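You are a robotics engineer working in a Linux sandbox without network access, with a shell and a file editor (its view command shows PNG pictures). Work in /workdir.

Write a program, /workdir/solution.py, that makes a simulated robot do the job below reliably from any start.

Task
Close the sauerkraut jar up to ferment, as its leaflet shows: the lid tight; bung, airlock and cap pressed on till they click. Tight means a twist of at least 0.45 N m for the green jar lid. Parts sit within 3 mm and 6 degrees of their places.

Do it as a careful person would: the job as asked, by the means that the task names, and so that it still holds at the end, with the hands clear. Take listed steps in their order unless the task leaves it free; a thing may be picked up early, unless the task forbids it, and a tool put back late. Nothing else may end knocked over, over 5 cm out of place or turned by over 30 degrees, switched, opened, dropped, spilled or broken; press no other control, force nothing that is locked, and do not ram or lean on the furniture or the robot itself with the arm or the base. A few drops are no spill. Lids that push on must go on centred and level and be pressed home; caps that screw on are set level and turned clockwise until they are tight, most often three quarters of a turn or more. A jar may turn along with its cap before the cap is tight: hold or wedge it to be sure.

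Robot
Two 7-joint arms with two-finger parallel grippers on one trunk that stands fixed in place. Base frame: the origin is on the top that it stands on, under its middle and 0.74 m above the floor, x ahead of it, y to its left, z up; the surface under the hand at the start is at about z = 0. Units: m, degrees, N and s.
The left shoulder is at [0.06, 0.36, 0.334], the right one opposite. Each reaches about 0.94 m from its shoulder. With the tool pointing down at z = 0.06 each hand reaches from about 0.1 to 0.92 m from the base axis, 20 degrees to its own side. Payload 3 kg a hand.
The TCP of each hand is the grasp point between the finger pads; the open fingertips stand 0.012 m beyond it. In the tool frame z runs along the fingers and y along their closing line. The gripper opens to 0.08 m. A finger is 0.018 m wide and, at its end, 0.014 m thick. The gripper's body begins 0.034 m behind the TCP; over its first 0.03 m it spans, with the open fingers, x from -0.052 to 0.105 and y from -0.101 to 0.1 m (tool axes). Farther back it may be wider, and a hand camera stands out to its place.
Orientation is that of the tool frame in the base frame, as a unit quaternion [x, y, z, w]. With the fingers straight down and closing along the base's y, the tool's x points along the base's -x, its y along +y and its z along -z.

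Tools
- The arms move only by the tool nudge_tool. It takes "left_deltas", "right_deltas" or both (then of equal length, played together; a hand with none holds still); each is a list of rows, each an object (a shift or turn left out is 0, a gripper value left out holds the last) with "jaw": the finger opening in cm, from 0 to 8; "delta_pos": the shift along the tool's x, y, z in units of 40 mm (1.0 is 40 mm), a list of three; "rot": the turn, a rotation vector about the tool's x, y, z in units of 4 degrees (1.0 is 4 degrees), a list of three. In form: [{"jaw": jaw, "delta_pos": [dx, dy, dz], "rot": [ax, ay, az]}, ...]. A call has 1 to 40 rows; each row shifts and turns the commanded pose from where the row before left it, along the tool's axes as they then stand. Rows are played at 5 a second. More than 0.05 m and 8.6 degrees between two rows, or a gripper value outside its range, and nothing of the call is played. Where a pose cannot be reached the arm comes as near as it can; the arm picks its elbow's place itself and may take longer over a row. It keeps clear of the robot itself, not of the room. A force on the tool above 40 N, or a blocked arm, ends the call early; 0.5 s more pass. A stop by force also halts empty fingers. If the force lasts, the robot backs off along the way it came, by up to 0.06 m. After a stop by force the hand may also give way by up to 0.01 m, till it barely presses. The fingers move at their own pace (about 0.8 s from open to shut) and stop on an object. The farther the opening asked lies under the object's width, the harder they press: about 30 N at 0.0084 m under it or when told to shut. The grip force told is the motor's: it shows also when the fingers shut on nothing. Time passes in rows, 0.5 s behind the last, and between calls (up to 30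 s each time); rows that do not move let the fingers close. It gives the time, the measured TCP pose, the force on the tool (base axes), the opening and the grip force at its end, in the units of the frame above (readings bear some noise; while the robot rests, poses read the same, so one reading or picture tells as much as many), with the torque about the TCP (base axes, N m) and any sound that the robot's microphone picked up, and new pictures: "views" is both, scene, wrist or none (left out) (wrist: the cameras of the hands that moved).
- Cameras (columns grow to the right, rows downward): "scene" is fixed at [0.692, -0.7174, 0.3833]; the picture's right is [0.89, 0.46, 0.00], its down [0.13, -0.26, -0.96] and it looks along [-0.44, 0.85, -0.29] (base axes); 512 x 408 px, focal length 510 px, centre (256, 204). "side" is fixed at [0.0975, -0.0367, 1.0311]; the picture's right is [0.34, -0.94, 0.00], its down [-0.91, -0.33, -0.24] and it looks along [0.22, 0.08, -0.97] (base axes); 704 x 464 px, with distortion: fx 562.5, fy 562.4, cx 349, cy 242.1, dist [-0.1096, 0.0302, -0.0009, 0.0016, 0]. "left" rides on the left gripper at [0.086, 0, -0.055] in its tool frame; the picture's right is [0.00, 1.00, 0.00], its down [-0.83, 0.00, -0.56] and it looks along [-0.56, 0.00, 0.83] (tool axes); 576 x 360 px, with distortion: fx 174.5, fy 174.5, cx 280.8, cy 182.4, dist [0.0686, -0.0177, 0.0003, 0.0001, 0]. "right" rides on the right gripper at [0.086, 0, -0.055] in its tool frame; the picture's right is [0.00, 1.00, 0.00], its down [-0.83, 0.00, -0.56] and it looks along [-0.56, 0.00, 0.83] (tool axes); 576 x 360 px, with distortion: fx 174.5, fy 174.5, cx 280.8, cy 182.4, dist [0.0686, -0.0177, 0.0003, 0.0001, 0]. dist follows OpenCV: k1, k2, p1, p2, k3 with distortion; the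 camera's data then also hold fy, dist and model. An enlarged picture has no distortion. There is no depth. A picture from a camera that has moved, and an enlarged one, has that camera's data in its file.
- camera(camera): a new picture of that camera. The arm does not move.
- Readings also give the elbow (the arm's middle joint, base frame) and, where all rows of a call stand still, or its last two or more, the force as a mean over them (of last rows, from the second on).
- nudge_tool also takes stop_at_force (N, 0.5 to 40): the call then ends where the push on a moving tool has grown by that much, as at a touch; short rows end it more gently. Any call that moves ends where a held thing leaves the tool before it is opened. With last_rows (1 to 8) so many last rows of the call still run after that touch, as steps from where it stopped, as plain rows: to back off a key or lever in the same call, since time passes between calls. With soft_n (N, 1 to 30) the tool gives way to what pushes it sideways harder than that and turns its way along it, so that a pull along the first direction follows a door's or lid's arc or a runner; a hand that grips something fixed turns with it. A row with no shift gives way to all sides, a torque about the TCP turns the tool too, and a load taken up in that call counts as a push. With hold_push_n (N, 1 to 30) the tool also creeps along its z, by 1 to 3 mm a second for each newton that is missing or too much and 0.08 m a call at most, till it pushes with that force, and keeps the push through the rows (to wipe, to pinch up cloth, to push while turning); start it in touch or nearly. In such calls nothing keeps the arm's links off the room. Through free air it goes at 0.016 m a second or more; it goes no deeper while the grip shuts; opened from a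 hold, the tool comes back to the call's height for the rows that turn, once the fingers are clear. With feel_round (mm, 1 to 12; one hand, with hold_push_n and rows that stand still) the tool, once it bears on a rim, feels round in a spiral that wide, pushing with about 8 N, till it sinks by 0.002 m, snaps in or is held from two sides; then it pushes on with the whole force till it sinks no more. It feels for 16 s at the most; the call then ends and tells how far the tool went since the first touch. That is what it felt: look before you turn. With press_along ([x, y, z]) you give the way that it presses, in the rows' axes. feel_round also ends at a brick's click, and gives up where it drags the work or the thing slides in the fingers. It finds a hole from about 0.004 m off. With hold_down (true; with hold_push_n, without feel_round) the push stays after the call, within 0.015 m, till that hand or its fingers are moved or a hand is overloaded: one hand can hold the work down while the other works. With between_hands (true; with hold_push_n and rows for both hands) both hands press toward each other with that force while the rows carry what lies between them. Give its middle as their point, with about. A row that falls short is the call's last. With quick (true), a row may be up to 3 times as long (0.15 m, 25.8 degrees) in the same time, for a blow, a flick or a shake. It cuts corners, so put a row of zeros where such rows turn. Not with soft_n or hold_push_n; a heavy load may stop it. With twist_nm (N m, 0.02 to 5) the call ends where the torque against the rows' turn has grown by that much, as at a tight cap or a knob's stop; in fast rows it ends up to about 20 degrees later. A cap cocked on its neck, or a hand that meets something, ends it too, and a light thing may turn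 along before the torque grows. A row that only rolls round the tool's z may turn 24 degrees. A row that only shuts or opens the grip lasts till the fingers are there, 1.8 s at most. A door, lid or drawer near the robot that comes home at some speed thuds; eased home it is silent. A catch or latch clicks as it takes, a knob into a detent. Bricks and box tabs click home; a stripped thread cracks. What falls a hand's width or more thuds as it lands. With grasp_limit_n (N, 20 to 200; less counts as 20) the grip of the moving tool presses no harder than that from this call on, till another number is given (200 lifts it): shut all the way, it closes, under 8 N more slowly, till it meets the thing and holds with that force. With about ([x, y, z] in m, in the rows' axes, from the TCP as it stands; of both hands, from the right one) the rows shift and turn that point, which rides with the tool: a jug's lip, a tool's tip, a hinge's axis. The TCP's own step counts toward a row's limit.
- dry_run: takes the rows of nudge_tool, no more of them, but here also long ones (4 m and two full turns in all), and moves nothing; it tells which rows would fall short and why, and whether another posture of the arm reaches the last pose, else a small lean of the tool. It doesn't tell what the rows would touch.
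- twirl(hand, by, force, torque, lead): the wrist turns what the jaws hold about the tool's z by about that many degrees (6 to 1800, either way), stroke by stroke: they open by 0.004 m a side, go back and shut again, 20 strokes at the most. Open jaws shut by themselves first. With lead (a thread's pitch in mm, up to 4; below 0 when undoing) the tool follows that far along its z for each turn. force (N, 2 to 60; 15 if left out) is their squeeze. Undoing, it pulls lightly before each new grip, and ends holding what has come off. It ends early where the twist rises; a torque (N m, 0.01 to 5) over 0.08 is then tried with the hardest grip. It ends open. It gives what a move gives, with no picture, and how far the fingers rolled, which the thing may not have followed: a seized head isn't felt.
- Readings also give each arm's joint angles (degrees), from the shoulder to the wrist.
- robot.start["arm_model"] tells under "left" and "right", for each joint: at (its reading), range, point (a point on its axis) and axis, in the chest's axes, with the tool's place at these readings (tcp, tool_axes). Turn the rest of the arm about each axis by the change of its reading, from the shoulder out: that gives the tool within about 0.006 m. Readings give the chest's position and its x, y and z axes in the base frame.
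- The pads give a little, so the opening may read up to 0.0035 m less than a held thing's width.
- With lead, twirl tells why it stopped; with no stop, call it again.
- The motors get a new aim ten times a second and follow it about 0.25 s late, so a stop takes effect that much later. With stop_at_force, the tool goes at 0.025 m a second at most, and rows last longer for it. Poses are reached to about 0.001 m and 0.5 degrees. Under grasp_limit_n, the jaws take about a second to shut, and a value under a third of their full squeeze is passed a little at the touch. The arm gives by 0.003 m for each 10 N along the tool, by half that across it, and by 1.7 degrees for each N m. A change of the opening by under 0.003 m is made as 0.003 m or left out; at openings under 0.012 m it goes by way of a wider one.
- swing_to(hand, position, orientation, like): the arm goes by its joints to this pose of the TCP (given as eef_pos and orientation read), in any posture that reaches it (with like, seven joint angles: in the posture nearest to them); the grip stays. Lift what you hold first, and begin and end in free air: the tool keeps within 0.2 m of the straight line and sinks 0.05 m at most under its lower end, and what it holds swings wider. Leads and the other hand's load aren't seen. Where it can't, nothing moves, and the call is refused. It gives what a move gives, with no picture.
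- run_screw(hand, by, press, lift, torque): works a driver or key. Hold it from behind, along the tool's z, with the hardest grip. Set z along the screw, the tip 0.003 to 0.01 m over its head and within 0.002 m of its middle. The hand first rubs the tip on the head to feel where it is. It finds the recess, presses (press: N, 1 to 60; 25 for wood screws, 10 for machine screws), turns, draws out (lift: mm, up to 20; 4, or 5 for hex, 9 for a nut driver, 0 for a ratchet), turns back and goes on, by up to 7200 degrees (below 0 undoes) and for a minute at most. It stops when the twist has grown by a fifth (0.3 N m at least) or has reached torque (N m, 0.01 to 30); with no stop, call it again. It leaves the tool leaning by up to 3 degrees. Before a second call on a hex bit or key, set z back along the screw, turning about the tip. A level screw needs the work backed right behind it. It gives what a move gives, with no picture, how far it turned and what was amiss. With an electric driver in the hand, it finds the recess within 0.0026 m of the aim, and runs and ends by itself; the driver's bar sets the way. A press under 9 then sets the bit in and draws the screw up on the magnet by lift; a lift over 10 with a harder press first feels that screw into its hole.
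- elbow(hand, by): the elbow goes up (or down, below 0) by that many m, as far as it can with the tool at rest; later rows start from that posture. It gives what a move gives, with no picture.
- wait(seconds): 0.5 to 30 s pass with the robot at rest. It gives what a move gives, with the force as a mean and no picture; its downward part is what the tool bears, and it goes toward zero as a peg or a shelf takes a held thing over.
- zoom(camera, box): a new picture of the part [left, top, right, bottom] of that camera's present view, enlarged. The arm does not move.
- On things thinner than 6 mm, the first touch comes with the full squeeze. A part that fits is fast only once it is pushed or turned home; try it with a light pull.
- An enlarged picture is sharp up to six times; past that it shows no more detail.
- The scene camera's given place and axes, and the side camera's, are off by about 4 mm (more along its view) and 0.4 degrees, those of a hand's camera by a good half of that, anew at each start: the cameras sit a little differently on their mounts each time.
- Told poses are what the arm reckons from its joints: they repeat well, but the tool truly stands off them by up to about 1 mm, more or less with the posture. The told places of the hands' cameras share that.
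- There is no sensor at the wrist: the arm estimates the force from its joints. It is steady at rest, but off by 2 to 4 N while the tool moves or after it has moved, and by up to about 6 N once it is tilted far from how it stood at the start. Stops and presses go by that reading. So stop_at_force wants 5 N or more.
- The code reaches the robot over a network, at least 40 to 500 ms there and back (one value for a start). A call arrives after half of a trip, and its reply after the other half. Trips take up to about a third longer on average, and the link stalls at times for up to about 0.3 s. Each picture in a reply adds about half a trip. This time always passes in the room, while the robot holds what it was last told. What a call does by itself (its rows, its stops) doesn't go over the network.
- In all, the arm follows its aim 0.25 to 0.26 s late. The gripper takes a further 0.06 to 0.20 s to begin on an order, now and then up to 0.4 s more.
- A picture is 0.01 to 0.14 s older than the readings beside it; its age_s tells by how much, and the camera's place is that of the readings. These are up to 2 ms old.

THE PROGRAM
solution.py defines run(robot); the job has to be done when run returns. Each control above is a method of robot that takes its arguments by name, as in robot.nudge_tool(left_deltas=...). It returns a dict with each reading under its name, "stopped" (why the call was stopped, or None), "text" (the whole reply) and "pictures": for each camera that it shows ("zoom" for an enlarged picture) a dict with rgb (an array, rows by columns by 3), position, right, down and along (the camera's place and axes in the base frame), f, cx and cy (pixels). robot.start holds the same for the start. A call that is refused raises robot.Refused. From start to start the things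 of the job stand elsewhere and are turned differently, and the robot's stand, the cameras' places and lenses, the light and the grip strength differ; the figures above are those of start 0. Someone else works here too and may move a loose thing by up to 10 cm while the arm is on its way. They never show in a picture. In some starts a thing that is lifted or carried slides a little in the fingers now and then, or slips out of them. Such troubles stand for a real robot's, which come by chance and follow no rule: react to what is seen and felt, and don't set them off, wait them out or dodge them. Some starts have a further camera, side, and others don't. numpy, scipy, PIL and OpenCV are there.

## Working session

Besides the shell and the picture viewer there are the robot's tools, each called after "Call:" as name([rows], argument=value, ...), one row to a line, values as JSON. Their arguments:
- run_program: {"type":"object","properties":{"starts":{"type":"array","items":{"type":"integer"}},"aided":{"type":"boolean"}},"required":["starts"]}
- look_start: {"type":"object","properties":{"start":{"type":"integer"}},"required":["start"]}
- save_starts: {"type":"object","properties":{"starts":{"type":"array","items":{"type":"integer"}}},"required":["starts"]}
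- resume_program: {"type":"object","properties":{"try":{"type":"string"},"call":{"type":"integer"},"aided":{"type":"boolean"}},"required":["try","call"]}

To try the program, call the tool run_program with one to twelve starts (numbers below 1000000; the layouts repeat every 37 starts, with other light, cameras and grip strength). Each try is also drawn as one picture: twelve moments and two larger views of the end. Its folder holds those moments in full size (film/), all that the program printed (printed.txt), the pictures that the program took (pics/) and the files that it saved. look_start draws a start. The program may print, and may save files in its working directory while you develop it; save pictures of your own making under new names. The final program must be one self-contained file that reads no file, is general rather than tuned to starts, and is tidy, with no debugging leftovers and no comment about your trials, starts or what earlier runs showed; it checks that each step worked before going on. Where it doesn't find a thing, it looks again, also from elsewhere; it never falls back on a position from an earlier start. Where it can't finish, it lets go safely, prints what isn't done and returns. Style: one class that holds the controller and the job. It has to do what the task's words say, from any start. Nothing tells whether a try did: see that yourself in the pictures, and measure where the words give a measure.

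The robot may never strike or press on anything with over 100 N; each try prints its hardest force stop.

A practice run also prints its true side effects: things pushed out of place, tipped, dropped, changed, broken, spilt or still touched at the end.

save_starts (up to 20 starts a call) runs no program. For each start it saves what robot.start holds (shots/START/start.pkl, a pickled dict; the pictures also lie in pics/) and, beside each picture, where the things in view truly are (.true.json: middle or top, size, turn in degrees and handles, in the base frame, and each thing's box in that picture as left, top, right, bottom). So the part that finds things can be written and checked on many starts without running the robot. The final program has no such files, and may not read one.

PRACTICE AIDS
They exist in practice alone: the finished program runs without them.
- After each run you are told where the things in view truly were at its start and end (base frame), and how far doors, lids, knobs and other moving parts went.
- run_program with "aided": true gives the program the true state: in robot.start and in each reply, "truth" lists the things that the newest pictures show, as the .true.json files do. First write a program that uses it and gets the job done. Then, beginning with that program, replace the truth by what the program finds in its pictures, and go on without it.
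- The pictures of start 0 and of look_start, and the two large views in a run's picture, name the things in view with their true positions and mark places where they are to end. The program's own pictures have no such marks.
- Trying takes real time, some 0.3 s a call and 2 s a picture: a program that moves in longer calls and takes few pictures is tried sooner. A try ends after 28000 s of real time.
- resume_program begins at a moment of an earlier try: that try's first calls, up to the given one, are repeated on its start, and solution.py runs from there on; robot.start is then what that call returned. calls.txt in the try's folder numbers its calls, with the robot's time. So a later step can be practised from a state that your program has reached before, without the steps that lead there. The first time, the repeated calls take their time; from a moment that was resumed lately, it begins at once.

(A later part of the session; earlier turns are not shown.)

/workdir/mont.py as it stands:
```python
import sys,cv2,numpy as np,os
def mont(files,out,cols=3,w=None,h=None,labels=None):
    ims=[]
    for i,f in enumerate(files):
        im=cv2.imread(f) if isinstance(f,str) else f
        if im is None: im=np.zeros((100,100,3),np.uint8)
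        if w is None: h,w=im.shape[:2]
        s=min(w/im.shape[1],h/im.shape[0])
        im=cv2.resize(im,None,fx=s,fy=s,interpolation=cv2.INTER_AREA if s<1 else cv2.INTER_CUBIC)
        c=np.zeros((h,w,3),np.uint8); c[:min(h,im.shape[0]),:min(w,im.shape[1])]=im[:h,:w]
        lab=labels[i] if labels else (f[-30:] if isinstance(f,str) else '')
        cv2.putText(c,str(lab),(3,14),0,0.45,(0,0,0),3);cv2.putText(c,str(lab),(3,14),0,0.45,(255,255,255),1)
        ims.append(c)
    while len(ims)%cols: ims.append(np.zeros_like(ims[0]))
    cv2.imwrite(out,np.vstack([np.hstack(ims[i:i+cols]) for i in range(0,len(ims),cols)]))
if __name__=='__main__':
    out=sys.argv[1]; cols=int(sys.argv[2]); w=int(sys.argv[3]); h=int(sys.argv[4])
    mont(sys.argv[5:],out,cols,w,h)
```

```bash
cd /workdir && cat > t6.py <<'EOF'
import pickle,glob,numpy as np
from scipy.spatial.transform import Rotation as Rot
np.set_printoptions(precision=4,suppress=True,linewidth=160)
for f in sorted(glob.glob('runs/005*/f*.pkl'))+sorted(glob.glob('runs/004*/v_[bj]*.pkl'))[:6]+sorted(glob.glob('runs/009*/*.pkl'))[:5]:
    z=pickle.load(open(f,'rb')); p,R=z['tool']
    print(f[5:],R.T@(np.array(z['position'])-p),R.T@z['along'],R.T@z['right'],np.round([z['f'],z['cx'],z['cy']],1))
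for s in range(0,37,5):
    st=pickle.load(open(f'shots/{s}/start.pkl','rb'))
    for h in('left','right'):
        z=st['pictures'][h]; p=np.array(st[h+'_eef_pos']); R=Rot.from_quat(st[h+'_orientation']).as_matrix()
        print(s,h,p,R.T@(np.array(z['position'])-p),R.T@z['along'],R.T@z['right'],z['f'],z['cx'],z['cy'],z['dist'],st[h+'_joint angles'])
print(z.keys())
EOF
python3 t6.py; python3 mont.py m.png 3 576 358 runs/005_start0/f*.png
```

```text
005_start0/f0.pkl [ 0.086  -0.0001 -0.0551] [-0.5617 -0.0001  0.8274] [-0.0002  1.      0.0001] [453.6 288.6  -7.9]
005_start0/f4.pkl [ 0.0861 -0.0001 -0.055 ] [-0.5617 -0.0001  0.8274] [-0.0002  1.      0.0002] [453.6 288.6  -7.9]
005_start0/f8.pkl [ 0.0861 -0.0001 -0.0551] [-0.5617 -0.0001  0.8274] [-0.0002  1.      0.0002] [453.6 288.6  -7.9]
004_start0/v_bell_0.pkl [ 0.0843  0.0008 -0.0543] [-0.5614 -0.0017  0.8276] [-0.0007  1.0001  0.0016] [1051.8  292.7  396.5]
004_start0/v_bell_1.pkl [ 0.0846  0.0003 -0.0534] [-0.5628  0.001   0.8266] [ 0.001   1.     -0.0007] [1052.6  298.7  479.7]
004_start0/v_body_0.pkl [ 0.0857  0.001  -0.0542] [-0.5628 -0.0007  0.8266] [0.0001 1.     0.0009] [715.8 290.9 436. ]
004_start0/v_body_1.pkl [ 0.0849  0.0008 -0.0539] [-0.5625 -0.0005  0.8268] [-0.0004  0.9999  0.0003] [800.4 295.9 346.5]
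004_start0/v_bung_0.pkl [ 0.0851  0.0014 -0.0541] [-0.5622 -0.0017  0.8269] [-0.0004  1.      0.0017] [1064.7  101.7  706. ]
004_start0/v_bung_1.pkl [ 0.085   0.0013 -0.0545] [-0.5625 -0.0007  0.8269] [0.0009 1.0001 0.0015] [1054.5  292.7  556.8]
009_start15/lid_down.pkl [ 0.0857  0.0013 -0.0543] [-0.5629 -0.0009  0.8265] [-0.0002  1.      0.001 ] [376.6 290.5 127.2]
009_start15/lid_near.pkl [ 0.0855  0.0013 -0.0542] [-0.5614 -0.0001  0.8275] [-0.0008  1.     -0.0004] [383.  290.6 131.5]
009_start15/lid_over.pkl [ 0.0856  0.0016 -0.0541] [-0.5622  0.0005  0.827 ] [-0.0002  0.9999 -0.0007] [490.2 286.1 241.9]
009_start15/lid_pre.pkl [ 0.0857  0.0012 -0.0532] [-0.5626  0.0025  0.8267] [-0.0012  1.     -0.0038] [500.6 290.1 208.3]
009_start15/seal_done.pkl [ 0.0855  0.0012 -0.0542] [-0.5616  0.0005  0.8274] [0.0018 1.0001 0.0006] [570.7 406.  258.8]
0 left [0.6779 0.1727 0.3698] [ 0.0856 -0.0006 -0.0549] [-0.5622 -0.0001  0.827 ] [0.0005 1.     0.0004] 174.5 280.8 182.4 [ 0.0686 -0.0177  0.0003  0.0001  0.    ] [12.4, 16.1, 5.1, 91.6, -1.5, 72.4, 17.8]
0 right [ 0.4817 -0.2389  0.3583] [ 0.0859  0.001  -0.0542] [-0.5628  0.0003  0.8266] [ 0.0006  1.     -0.    ] 174.5 280.8 182.4 [ 0.0686 -0.0177  0.0003  0.0001  0.    ] [5.4, -20.3, 9.7, 135.9, 3.8, 64.2, 13.0]
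5 left [0.6647 0.1913 0.3152] [ 0.0852  0.0001 -0.0551] [-0.5621  0.0002  0.8271] [ 0.      1.     -0.0002] 174.5 280.8 182.4 [ 0.0686 -0.0177  0.0003  0.0001  0.    ] [11.6, 14.6, 4.4, 101.8, -1.2, 63.6, 16.4]
5 right [ 0.4648 -0.2382  0.29  ] [ 0.0872  0.     -0.0543] [-0.5623  0.0002  0.8269] [ 0.0003  1.     -0.0001] 174.5 280.8 182.4 [ 0.0686 -0.0177  0.0003  0.0001  0.    ] [49.3, -21.8, -31.7, 144.9, -13.9, 54.7, 27.6]
10 left [0.5788 0.0089 0.3824] [ 0.0855 -0.0001 -0.0548] [-0.5635  0.0019  0.8261] [ 0.0006  1.     -0.0017] 174.5 280.8 182.4 [ 0.0686 -0.0177  0.0003  0.0001  0.    ] [30.1, 12.2, 4.4, 95.2, -1.0, 72.6, 34.8]
10 right [ 0.4517 -0.3859  0.2946] [ 0.0869  0.0006 -0.0542] [-0.5636  0.0009  0.8261] [ 0.0001  1.     -0.001 ] 174.5 280.8 182.4 [ 0.0686 -0.0177  0.0003  0.0001  0.    ] [-4.7, -24.7, 0.9, 149.9, 0.5, 54.8, -4.2]
15 left [0.5151 0.1083 0.3213] [ 0.0856 -0.0002 -0.0551] [-0.562  -0.0002  0.8272] [-0.0004  1.     -0.0001] 174.5 280.8 182.4 [ 0.0686 -0.0177  0.0003  0.0001  0.    ] [20.7, -4.1, 8.1, 124.9, 0.7, 59.1, 28.5]
15 right [ 0.4641 -0.2487  0.353 ] [ 0.086   0.0011 -0.0544] [-0.562   0.0002  0.8271] [-0.0008  1.     -0.0008] 174.5 280.8 182.4 [ 0.0686 -0.0177  0.0003  0.0001  0.    ] [6.7, -23.6, 7.9, 139.7, 3.5, 63.7, 12.5]
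20 left [0.5411 0.1674 0.2874] [ 0.0859  0.0002 -0.055 ] [-0.5634 -0.0005  0.8261] [-0.0007  1.      0.0001] 174.5 280.8 182.4 [ 0.0686 -0.0177  0.0003  0.0001  0.    ] [16.1, -2.2, 5.7, 128.1, 0.3, 54.0, 21.6]
20 right [ 0.5835 -0.2253  0.3259] [ 0.0841 -0.0007 -0.054 ] [-0.5638 -0.0005  0.826 ] [-0.0011  1.     -0.    ] 174.5 280.8 182.4 [ 0.0686 -0.0177  0.0003  0.0001  0.    ] [9.9, -0.8, 4.5, 120.4, 0.1, 60.4, 14.4]
25 left [0.5242 0.3858 0.2779] [ 0.0856 -0.0001 -0.0551] [-0.5626 -0.0009  0.8267] [-0.0004  1.      0.0008] 174.5 280.8 182.4 [ 0.0686 -0.0177  0.0003  0.0001  0.    ] [-3.9, -10.2, 0.8, 138.8, 0.2, 51.5, -3.3]
25 right [ 0.5039 -0.1101  0.36  ] [ 0.0864  0.0009 -0.0544] [-0.5622 -0.0006  0.8271] [-0.0009  1.      0.0002] 174.5 280.8 182.4 [ 0.0686 -0.0177  0.0003  0.0001  0.    ] [24.5, -7.7, 4.7, 123.2, 0.7, 64.5, 28.8]
30 left [0.4544 0.1702 0.3153] [ 0.0858  0.0002 -0.055 ] [-0.5609 -0.0002  0.8279] [0.     1.     0.0004] 174.5 280.8 182.4 [ 0.0686 -0.0177  0.0003  0.0001  0.    ] [60.2, -21.2, -32.8, 140.2, -13.3, 58.6, 36.2]
30 right [ 0.5856 -0.3602  0.3683] [ 0.0856 -0.0011 -0.0542] [-0.5622  0.0003  0.827 ] [ 0.0004  1.     -0.0001] 174.5 280.8 182.4 [ 0.0686 -0.0177  0.0003  0.0001  0.    ] [0.1, -5.3, -0.1, 119.3, 0.0, 65.9, 0.0]
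35 left [0.5434 0.135  0.2892] [ 0.0857  0.0003 -0.055 ] [-0.5623  0.0005  0.827 ] [-0.0004  1.     -0.0009] 174.5 280.8 182.4 [ 0.0686 -0.0177  0.0003  0.0001  0.    ] [18.7, 0.2, 6.3, 124.9, 0.0, 54.9, 25.0]
35 right [ 0.4673 -0.361   0.3443] [ 0.0856 -0.0016 -0.0542] [-0.5624  0.0007  0.8269] [-0.0001  1.     -0.0009] 174.5 280.8 182.4 [ 0.0686 -0.0177  0.0003  0.0001  0.    ] [-0.7, -25.1, 0.5, 142.6, 0.1, 62.5, -0.3]
dict_keys(['position', 'right', 'down', 'along', 'f', 'cx', 'cy', 'fy', 'dist', 'model', 'age_s', 'rgb'])
```

View /workdir/m.png

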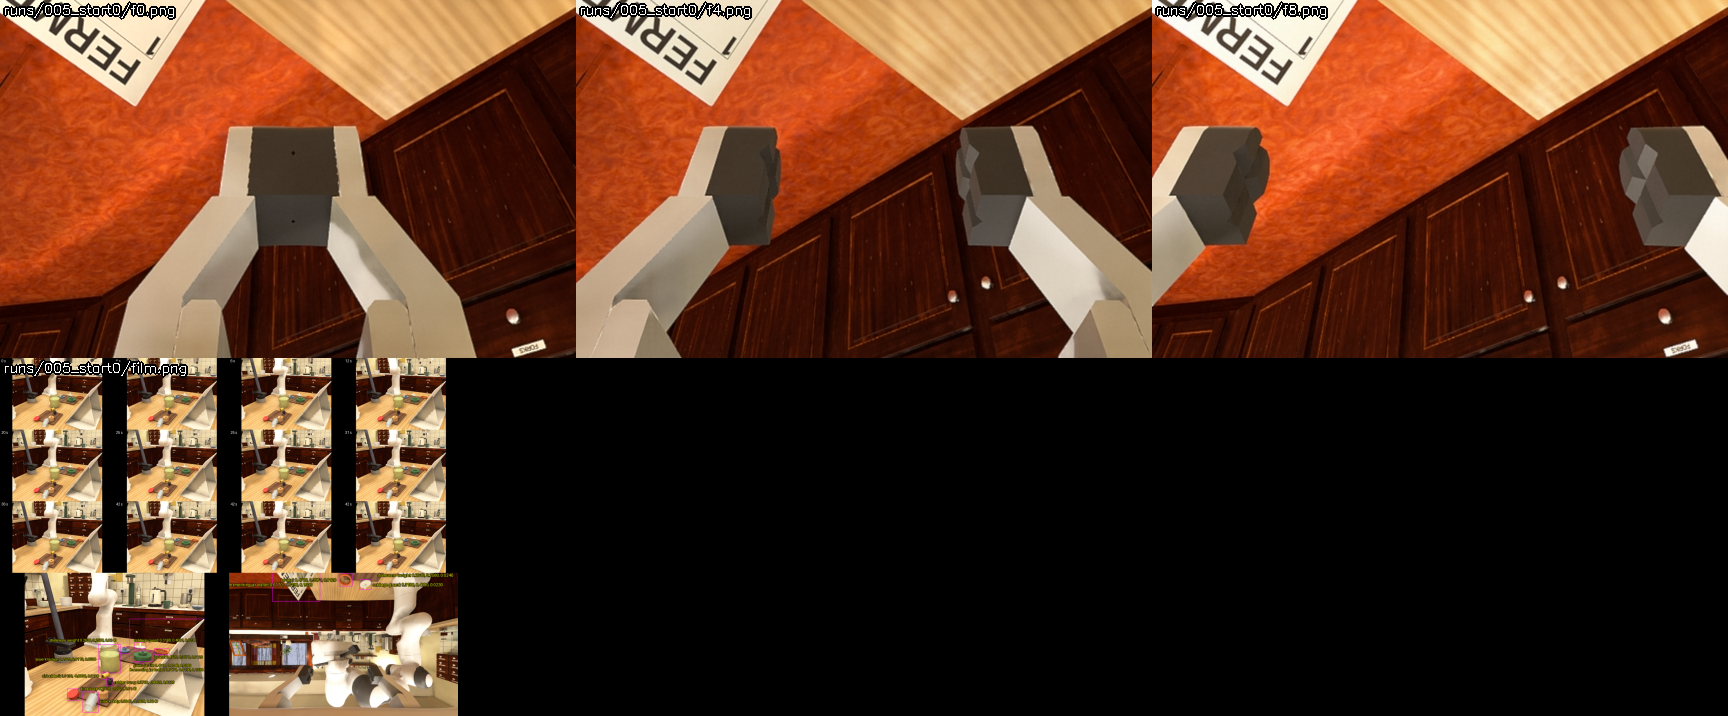

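```bash
cd /workdir && python3 mont.py m.png 4 400 320 shots/{1,2,3,7,9,14,20,28}/pics/*scene.png; python3 - <<'EOF'
import pickle,numpy as np
for s in (1,2,3,7,9,14,20,28):
    st=pickle.load(open(f'shots/{s}/start.pkl','rb'))
    print(s,st['pictures']['scene']['position'],st['pictures']['side']['position'],st['pictures']['scene']['rgb'].shape)
EOF
```

```text
1 [-0.101   0.0233  0.8919] [ 0.4212 -0.1042  1.133 ] (408, 512, 3)
2 [0.8554 0.8606 0.3375] [ 0.0263 -0.6272  0.746 ] (408, 512, 3)
3 [ 0.2207 -0.8972  0.4203] [0.111  0.7439 0.7932] (408, 512, 3)
7 [ 0.2323 -0.8049  0.3538] [-0.0337 -0.0289  1.0354] (408, 512, 3)
9 [ 0.5312 -0.9548  0.6517] [-0.2062 -0.3176  0.7752] (408, 512, 3)
14 [ 0.7364 -0.6512  0.4837] [0.0037 0.0444 1.0973] (408, 512, 3)
20 [ 0.2102 -1.0389  0.7003] [-0.0477  1.1866  0.7003] (408, 512, 3)
28 [0.6177 0.7509 0.5094] [-0.0513 -0.0739  1.0553] (408, 512, 3)
```

View /workdir/m.png

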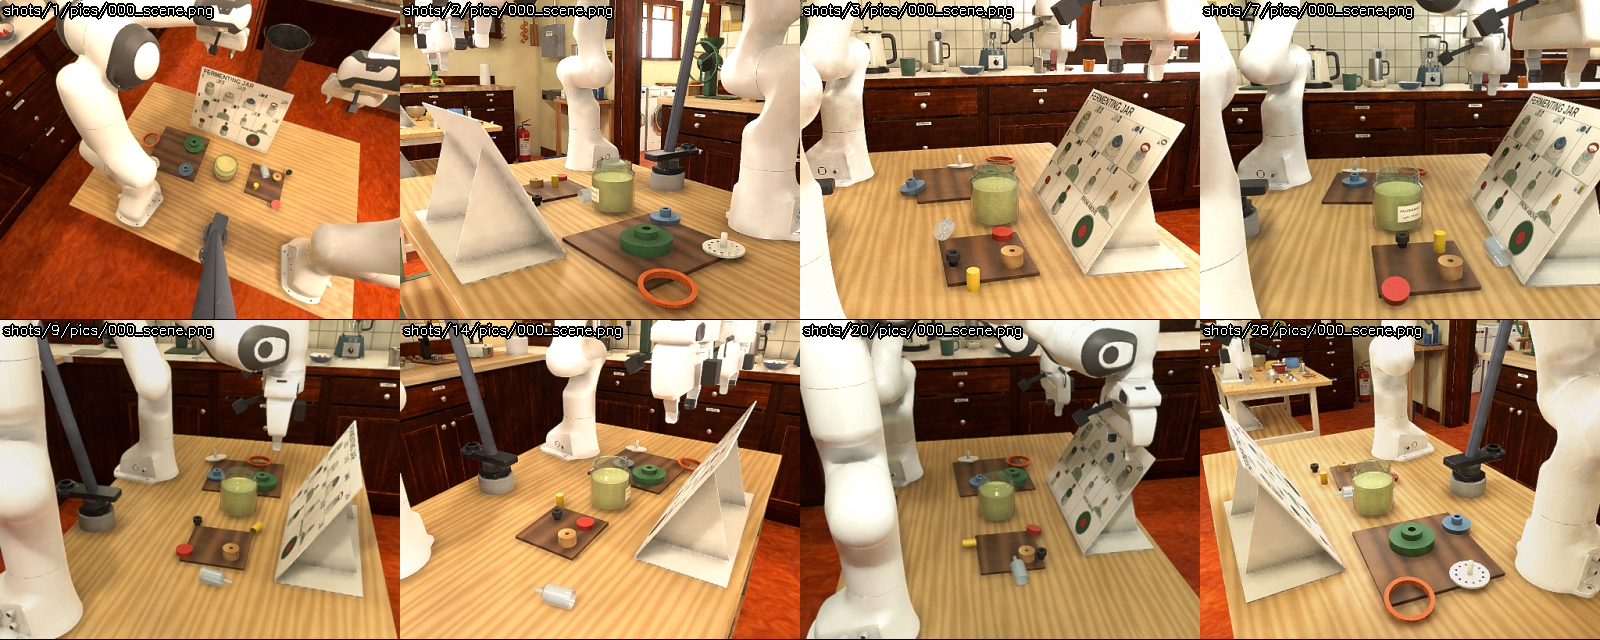

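```bash
cd /workdir && python3 - <<'EOF'
import pickle,numpy as np
def ray(s,u,v):
    z=pickle.load(open(f'shots/{s}/start.pkl','rb'))['pictures']['scene']
    d=np.array(z['along'])+(u-z['cx'])/z['f']*np.array(z['right'])+(v-z['cy'])/z['f']*np.array(z['down'])
    o=np.array(z['position']); t=-o[1]/d[1]; return np.round(o+t*d,3)
for s,pts in {2:[(343,192),(380,0),(313,198),(375,192),(341,240)],9:[(113,211),(51,0),(72,212),(155,222),(122,265)],28:[(339,166),(393,0),(305,172),(370,175),(335,215)]}.items():
    print(s,[ray(s,*p) for p in pts])
st=pickle.load(open('shots/0/start.pkl','rb')); print(st['arm_model']['right']); print(st.keys())
EOF
python3 mont.py m.png 3 576 358 runs/005_start0/h*_?.png | tail -1; ls runs/005_start0/h*_?.png
```

```text
2 [array([0.011, 0.   , 0.104]), array([-0.081,  0.   ,  0.524]), array([0.1  , 0.   , 0.101]), array([-0.095,  0.   ,  0.092]), array([ 0.012,  0.   , -0.009])]
9 [array([-0.009,  0.   ,  0.12 ]), array([-0.08 ,  0.   ,  0.538]), array([-0.107,  0.   ,  0.106]), array([0.084, 0.   , 0.105]), array([-0.004,  0.   , -0.013])]
28 [array([ 0.021, -0.   ,  0.134]), array([-0.075,  0.   ,  0.451]), array([0.105, 0.   , 0.137]), array([-0.066,  0.   ,  0.097]), array([ 0.021, -0.   ,  0.02 ])]
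{'at': [5.39, -20.3, 9.73, 135.9, 3.8, 64.23, 12.98], 'range': [[-164.0, 164.0], [-99.0, 99.0], [-164.0, 164.0], [6.0, 174.0], [-164.0, 164.0], [-33.0, 179.0], [-209.0, 119.0]], 'point': [[0.06, -0.36, 0.0], [0.06, -0.36, 0.0], [-0.0491, -0.3703, 0.2964], [0.0255, -0.3492, 0.3246], [0.3962, -0.2588, 0.2314], [0.3962, -0.2588, 0.2314], [0.4818, -0.2392, 0.1244]], 'axis': [[0.0, 0.0, 1.0], [-0.0939, 0.9956, 0.0], [-0.3454, -0.0326, 0.9379], [-0.2504, 0.9664, -0.0586], [0.8774, 0.2009, -0.4356], [-0.2228, 0.9749, 0.001], [-0.0012, 0.0007, -1.0]], 'slides': [False, False, False, False, False, False, False], 'tcp': [0.4817, -0.2391, 0.0244], 'tool_axes': [[-1.0, 0.0019, 0.0012], [0.0019, 1.0, 0.0007], [-0.0012, 0.0007, -1.0]]}
dict_keys(['stopped', 'text', 'clock', 'left_eef_pos', 'left_orientation', 'left_ft_force', 'left_torque', 'left_opening', 'left_grip_force', 'left_joint angles', 'left_elbow', 'right_eef_pos', 'right_orientation', 'right_ft_force', 'right_torque', 'right_opening', 'right_grip_force', 'right_joint angles', 'right_elbow', 'chest position', 'chest axes', 'pictures', 'arm_model'])
runs/005_start0/h0_a.png
runs/005_start0/h0_b.png
runs/005_start0/h1_a.png
runs/005_start0/h1_b.png
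runs/005_start0/h2_a.png
runs/005_start0/h2_b.png
runs/005_start0/h3_a.png
runs/005_start0/h3_b.png
runs/005_start0/h4_a.png
runs/005_start0/h4_b.png
```

View /workdir/m.png

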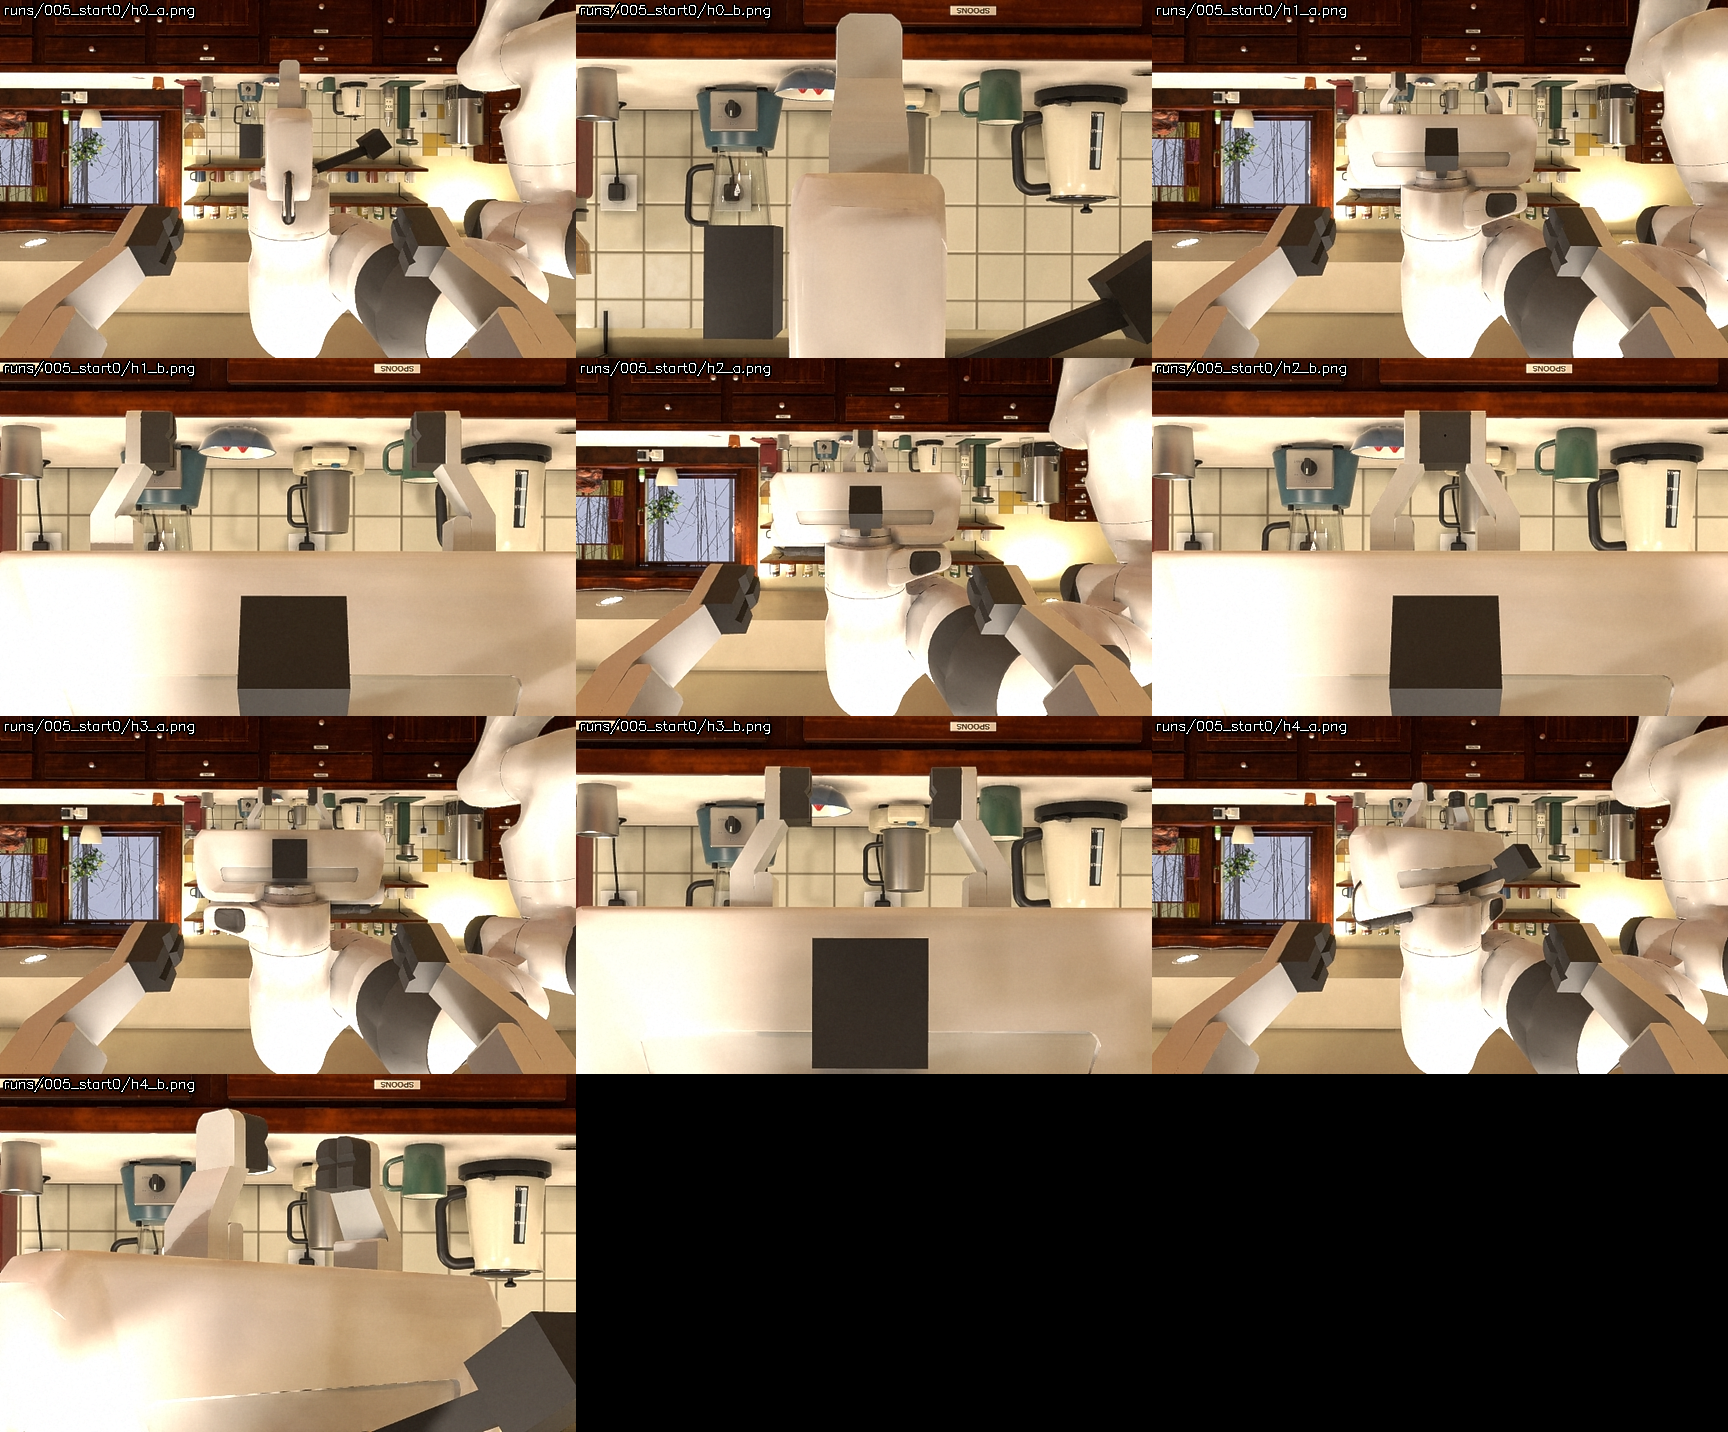

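```bash
mkdir -p /workdir/src && cd /workdir && cat > src/a_head.py <<'EOF'
"""Closes a sauerkraut jar up to ferment, in the order that its leaflet shows.

The things are found with the hand cameras, by fitting their known shapes to the edges in the
pictures. Grips and arm postures are chosen against a model of all that stands on the table.
Poses are 4 x 4 matrices in the base frame; a part's z axis points up when it is in its place.
Lengths are in metres, except in the tables of shapes (mm); angles are in degrees.
"""
from types import SimpleNamespace

import cv2
import numpy as np
from scipy.sparse.csgraph import dijkstra
from scipy.spatial.distance import cdist
from scipy.spatial.transform import Rotation

X, Y, Z = np.eye(3)


def unit(vector):
    return vector / (np.linalg.norm(vector, axis=-1, keepdims=True) + 1e-12)


def shift(offset):
    """The pose, or stack of poses, that shifts by offset."""
    offset = np.asarray(offset, float)
    pose = np.tile(np.eye(4), offset.shape[:-1] + (1, 1))
    pose[..., :3, 3] = offset
    return pose


def turn(axis, degrees):
    """The pose, or stack of poses, that turns about axis."""
    vector = np.radians(np.asarray(degrees, float))[..., None] * axis
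    pose = shift(np.zeros_like(vector))
    pose[..., :3, :3] = Rotation.from_rotvec(vector.reshape(-1, 3)).as_matrix().reshape(
        vector.shape + (3,))
    return pose


def turn_of(pose):
    """A pose's rotation vector in degrees."""
    return Rotation.from_matrix(pose[..., :3, :3]).as_rotvec(degrees=True)


def angle_between(first, second):
    return np.degrees(np.arccos(np.clip((unit(first) * unit(second)).sum(-1), -1, 1)))


def swivel(first, second):
    """The smallest turn that takes one direction to another."""
    return turn(unit(np.cross(first, second) + 1e-9 * X), angle_between(first, second))


def carry(pose, points):
    """Points given in a pose's frame, in the frame that the pose is given in."""
    return points @ np.swapaxes(pose[..., :3, :3], -1, -2) + pose[..., None, :3, 3]


def local(pose, points):
    return (points - pose[:3, 3]) @ pose[:3, :3]


def grid(*values):
    """All combinations of the values, as one flat array for each."""
    return [column.ravel() for column in np.meshgrid(*values, indexing='ij')]


def beads(start, end, count):
    """A row of spheres (x, y, z, radius) in mm."""
    return list(np.linspace(start, end, count))


EOF
cat > src/b_arm.py <<'EOF'
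# The arms.
HANDS = ('left', 'right')
OTHER = {'left': 'right', 'right': 'left'}
SHOULDER = {'left': np.array([0.06, 0.36, 0.334]), 'right': np.array([0.06, -0.36, 0.334])}
JOINT_SIGN = {'left': np.array([-1, 1, -1, -1, -1, -1, -1]),
              'right': np.array([1, 1, 1, -1, 1, -1, 1])}
JOINT_ZERO = np.array([0, 0, 0, 0, 0, 180, 0])
JOINT_LOW = np.array([-164, -99, -164, 6, -164, -33, -209])
JOINT_HIGH = np.array([164, 99, 164, 174, 164, 179, 119])
EASY_POSTURE = np.array([0, 0, 0, 130, 0, 55, -45])
PARKED = np.array([-65, -20, 0, 135, 0, 65, -45])
UPPER_ARM, FOREARM, ELBOW_OFFSET, WRIST_OFFSET, TOOL_LENGTH = 0.316, 0.384, 0.0825, 0.088, 0.207
LINKS = [shift(X * across) @ turn(X, twist) @ shift(Z * along) for across, twist, along in (
    (0, 0, 0), (0, -90, 0), (0, 90, UPPER_ARM), (ELBOW_OFFSET, 90, 0),
    (-ELBOW_OFFSET, -90, FOREARM), (0, 90, 0), (WRIST_OFFSET, 90, 0))]
FLANGE = shift(Z * TOOL_LENGTH) @ turn(Z, 180)
POINTING_DOWN = turn(Y, 180)
CAMERA = shift([0.086, 0, -0.055]) @ turn(Y, -34.17) @ turn(Z, 90)

# The robot as spheres (x, y, z, radius). A finger is given from its pad's face.
FINGER = np.array(
    [(x, y, z, 2) for x in (-7, 0, 7) for y in (2, 12) for z in (10, 3, -4)]
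    + [(0, 12, -14, 10), (0, 16, -26, 11)]) / 1000
PALM = np.array(
    beads((0, -84, -56, 25), (0, 84, -56, 25), 9) + beads((0, -74, -86, 35), (0, 74, -86, 35), 6)
    + [(-39, 0, -54, 21), (-39, 0, -70, 21), (93, 0, -66, 25), (70, 0, -78, 15), (50, 0, -87, 15),
       (0, 0, -125, 50), (0, 0, -160, 52), (48, 48, -125, 26), (48, -48, -125, 26)]) / 1000
LIMBS = {link: np.array(spheres) / 1000 for link, spheres in {
    2: beads((0, 0, -190, 70), (0, 0, -70, 70), 3) + [(82, 45, 0, 70), (82, -45, 0, 70)],
    4: beads((0, 0, -300, 72), (0, 0, -210, 72), 2) + beads((0, 65, -150, 50), (0, 75, -70, 45), 2)
    + [(0, 55, 0, 70)],
    5: [(0, 0, 0, 65), (88, 30, 0, 62), (88, -10, 0, 60)]}.items()}
COLUMN = np.array(
    beads((0, 0, -190, 80), (0, 0, -70, 75), 3)
    + [(0, 0, 0, 115), (-10, 0, -290, 100), (-80, 0, -290, 100)]) / 1000
MAST = np.array(
    beads((10, 0, 100, 45), (-150, 0, 860, 45), 16) + beads((-70, 0, 90, 60), (70, 0, 90, 60), 3)
    + [(0, 0, 30, 60)]) / 1000


def arm_frames(hand, joints):
    """The frames of the seven joints and of the tool, for each row of joint angles."""
    frame, frames = shift(SHOULDER[hand]), []
    for link, angle in zip(LINKS, (np.atleast_2d(joints) * JOINT_SIGN[hand] + JOINT_ZERO).T):
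        frame = frame @ link @ turn(Z, angle)
        frames.append(frame)
    return np.stack(frames + [frame @ FLANGE], 1)


def arm_postures(hand, tools, last_joint):
    """The four postures that reach each tool pose with the last joint as given; else nan."""
    def dot(first, second):
        return (first * second).sum(-1, keepdims=True)

    q7 = np.radians(last_joint * JOINT_SIGN[hand][6])[..., None]
    x7, y7, z7 = -tools[..., :3, 0], -tools[..., :3, 1], tools[..., :3, 2]
    x6 = np.cos(q7) * x7 - np.sin(q7) * y7
    span = SHOULDER[hand] - tools[..., :3, 3] + TOOL_LENGTH * z7 + WRIST_OFFSET * x6
    upper, fore = np.hypot(UPPER_ARM, ELBOW_OFFSET), np.hypot(FOREARM, ELBOW_OFFSET)
    postures = []
    with np.errstate(invalid='ignore', divide='ignore'):
        q4 = (np.arccos((upper ** 2 + fore ** 2 - dot(span, span)) / (2 * upper * fore)) - np.pi
              - np.arctan2(ELBOW_OFFSET, UPPER_ARM) - np.arctan2(ELBOW_OFFSET, FOREARM))
        across = ELBOW_OFFSET * (1 - np.cos(q4)) - UPPER_ARM * np.sin(q4)
        along = ELBOW_OFFSET * np.sin(q4) - UPPER_ARM * np.cos(q4) - FOREARM
        a, b = dot(span, x6), -dot(span, z7)
        for wrist in (1, -1):
            q6 = np.arctan2(a, b) + wrist * np.arccos(along / np.hypot(a, b))
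            q6 = (q6 + 0.5) % (2 * np.pi) - 0.5
            z5, x5 = np.sin(q6) * x6 - np.cos(q6) * z7, np.cos(q6) * x6 + np.sin(q6) * z7
            x4 = (span - along * z5) / across
            z4 = np.cross(x4, z5)
            q5 = np.arctan2(-dot(x5, z4), dot(x5, x4))
            x3, z3 = np.cos(q4) * x4 - np.sin(q4) * z5, np.sin(q4) * x4 + np.cos(q4) * z5
            for side in (1, -1):
                q1 = np.arctan2(side * z3[..., 1:2], side * z3[..., :1])
                q2 = side * np.arccos(np.clip(z3[..., 2:], -1, 1))
                q3 = np.arctan2(-side * z4[..., 2:], -side * x3[..., 2:])
                postures.append(np.concatenate(np.broadcast_arrays(q1, q2, q3, q4, q5, q6, q7), -1))
    return (np.degrees(np.stack(postures, -2)) - JOINT_ZERO) * JOINT_SIGN[hand]


def hand_spheres(opening):
    finger = FINGER + [0, opening / 2, 0, 0]
    return np.vstack([finger, finger * [1, -1, 1, 1], PALM])


def arm_spheres(frames):
    """Middles and radii of the spheres that make up an arm, from the upper arm to the palm."""
    links = {**LIMBS, 7: PALM}
    middles = [carry(frames[:, link], spheres[:, :3]) for link, spheres in links.items()]
    return np.concatenate(middles, 1), np.vstack(list(links.values()))[:, 3]


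EOF
cat > t7.py <<'EOF'
exec(open('src/a_head.py').read()+open('src/b_arm.py').read())
import time,pickle
rng=np.random.default_rng(0)
for h in HANDS:
    J=rng.uniform(JOINT_LOW,JOINT_HIGH,(2000,7)); F=arm_frames(h,J)
    t=time.time(); S=arm_postures(h,F[:,7],J[:,6]); print(time.time()-t)
    e=np.nanmin(abs(S-J[:,None]).max(-1),1); print(h,(e<0.01).mean())
    st=pickle.load(open('shots/5/start.pkl','rb')); print(arm_frames(h,st[h+'_joint angles'])[0,7].round(3),st[h+'_eef_pos'], arm_frames(h,PARKED)[0,7,:3,3])
print(CAMERA.round(4))
EOF
python3 t7.py
```

```text
0.002358675003051758
left 0.864
[[-1.    -0.     0.001  0.665]
 [-0.     1.    -0.001  0.191]
 [-0.001 -0.001 -1.     0.316]
 [ 0.     0.     0.     1.   ]] [0.6647, 0.1913, 0.3152] [0.24609339 0.75907856 0.36464451]
0.0019578933715820312
right 0.873
[[-1.    -0.     0.     0.465]
 [-0.     1.    -0.001 -0.238]
 [-0.    -0.001 -1.     0.29 ]
 [ 0.     0.     0.     1.   ]] [0.4648, -0.2382, 0.29] [ 0.24609339 -0.75907856  0.36464451]
[[ 0.     -0.8274 -0.5617  0.086 ]
 [ 1.      0.      0.      0.    ]
 [ 0.     -0.5617  0.8274 -0.055 ]
 [ 0.      0.      0.      1.    ]]
```

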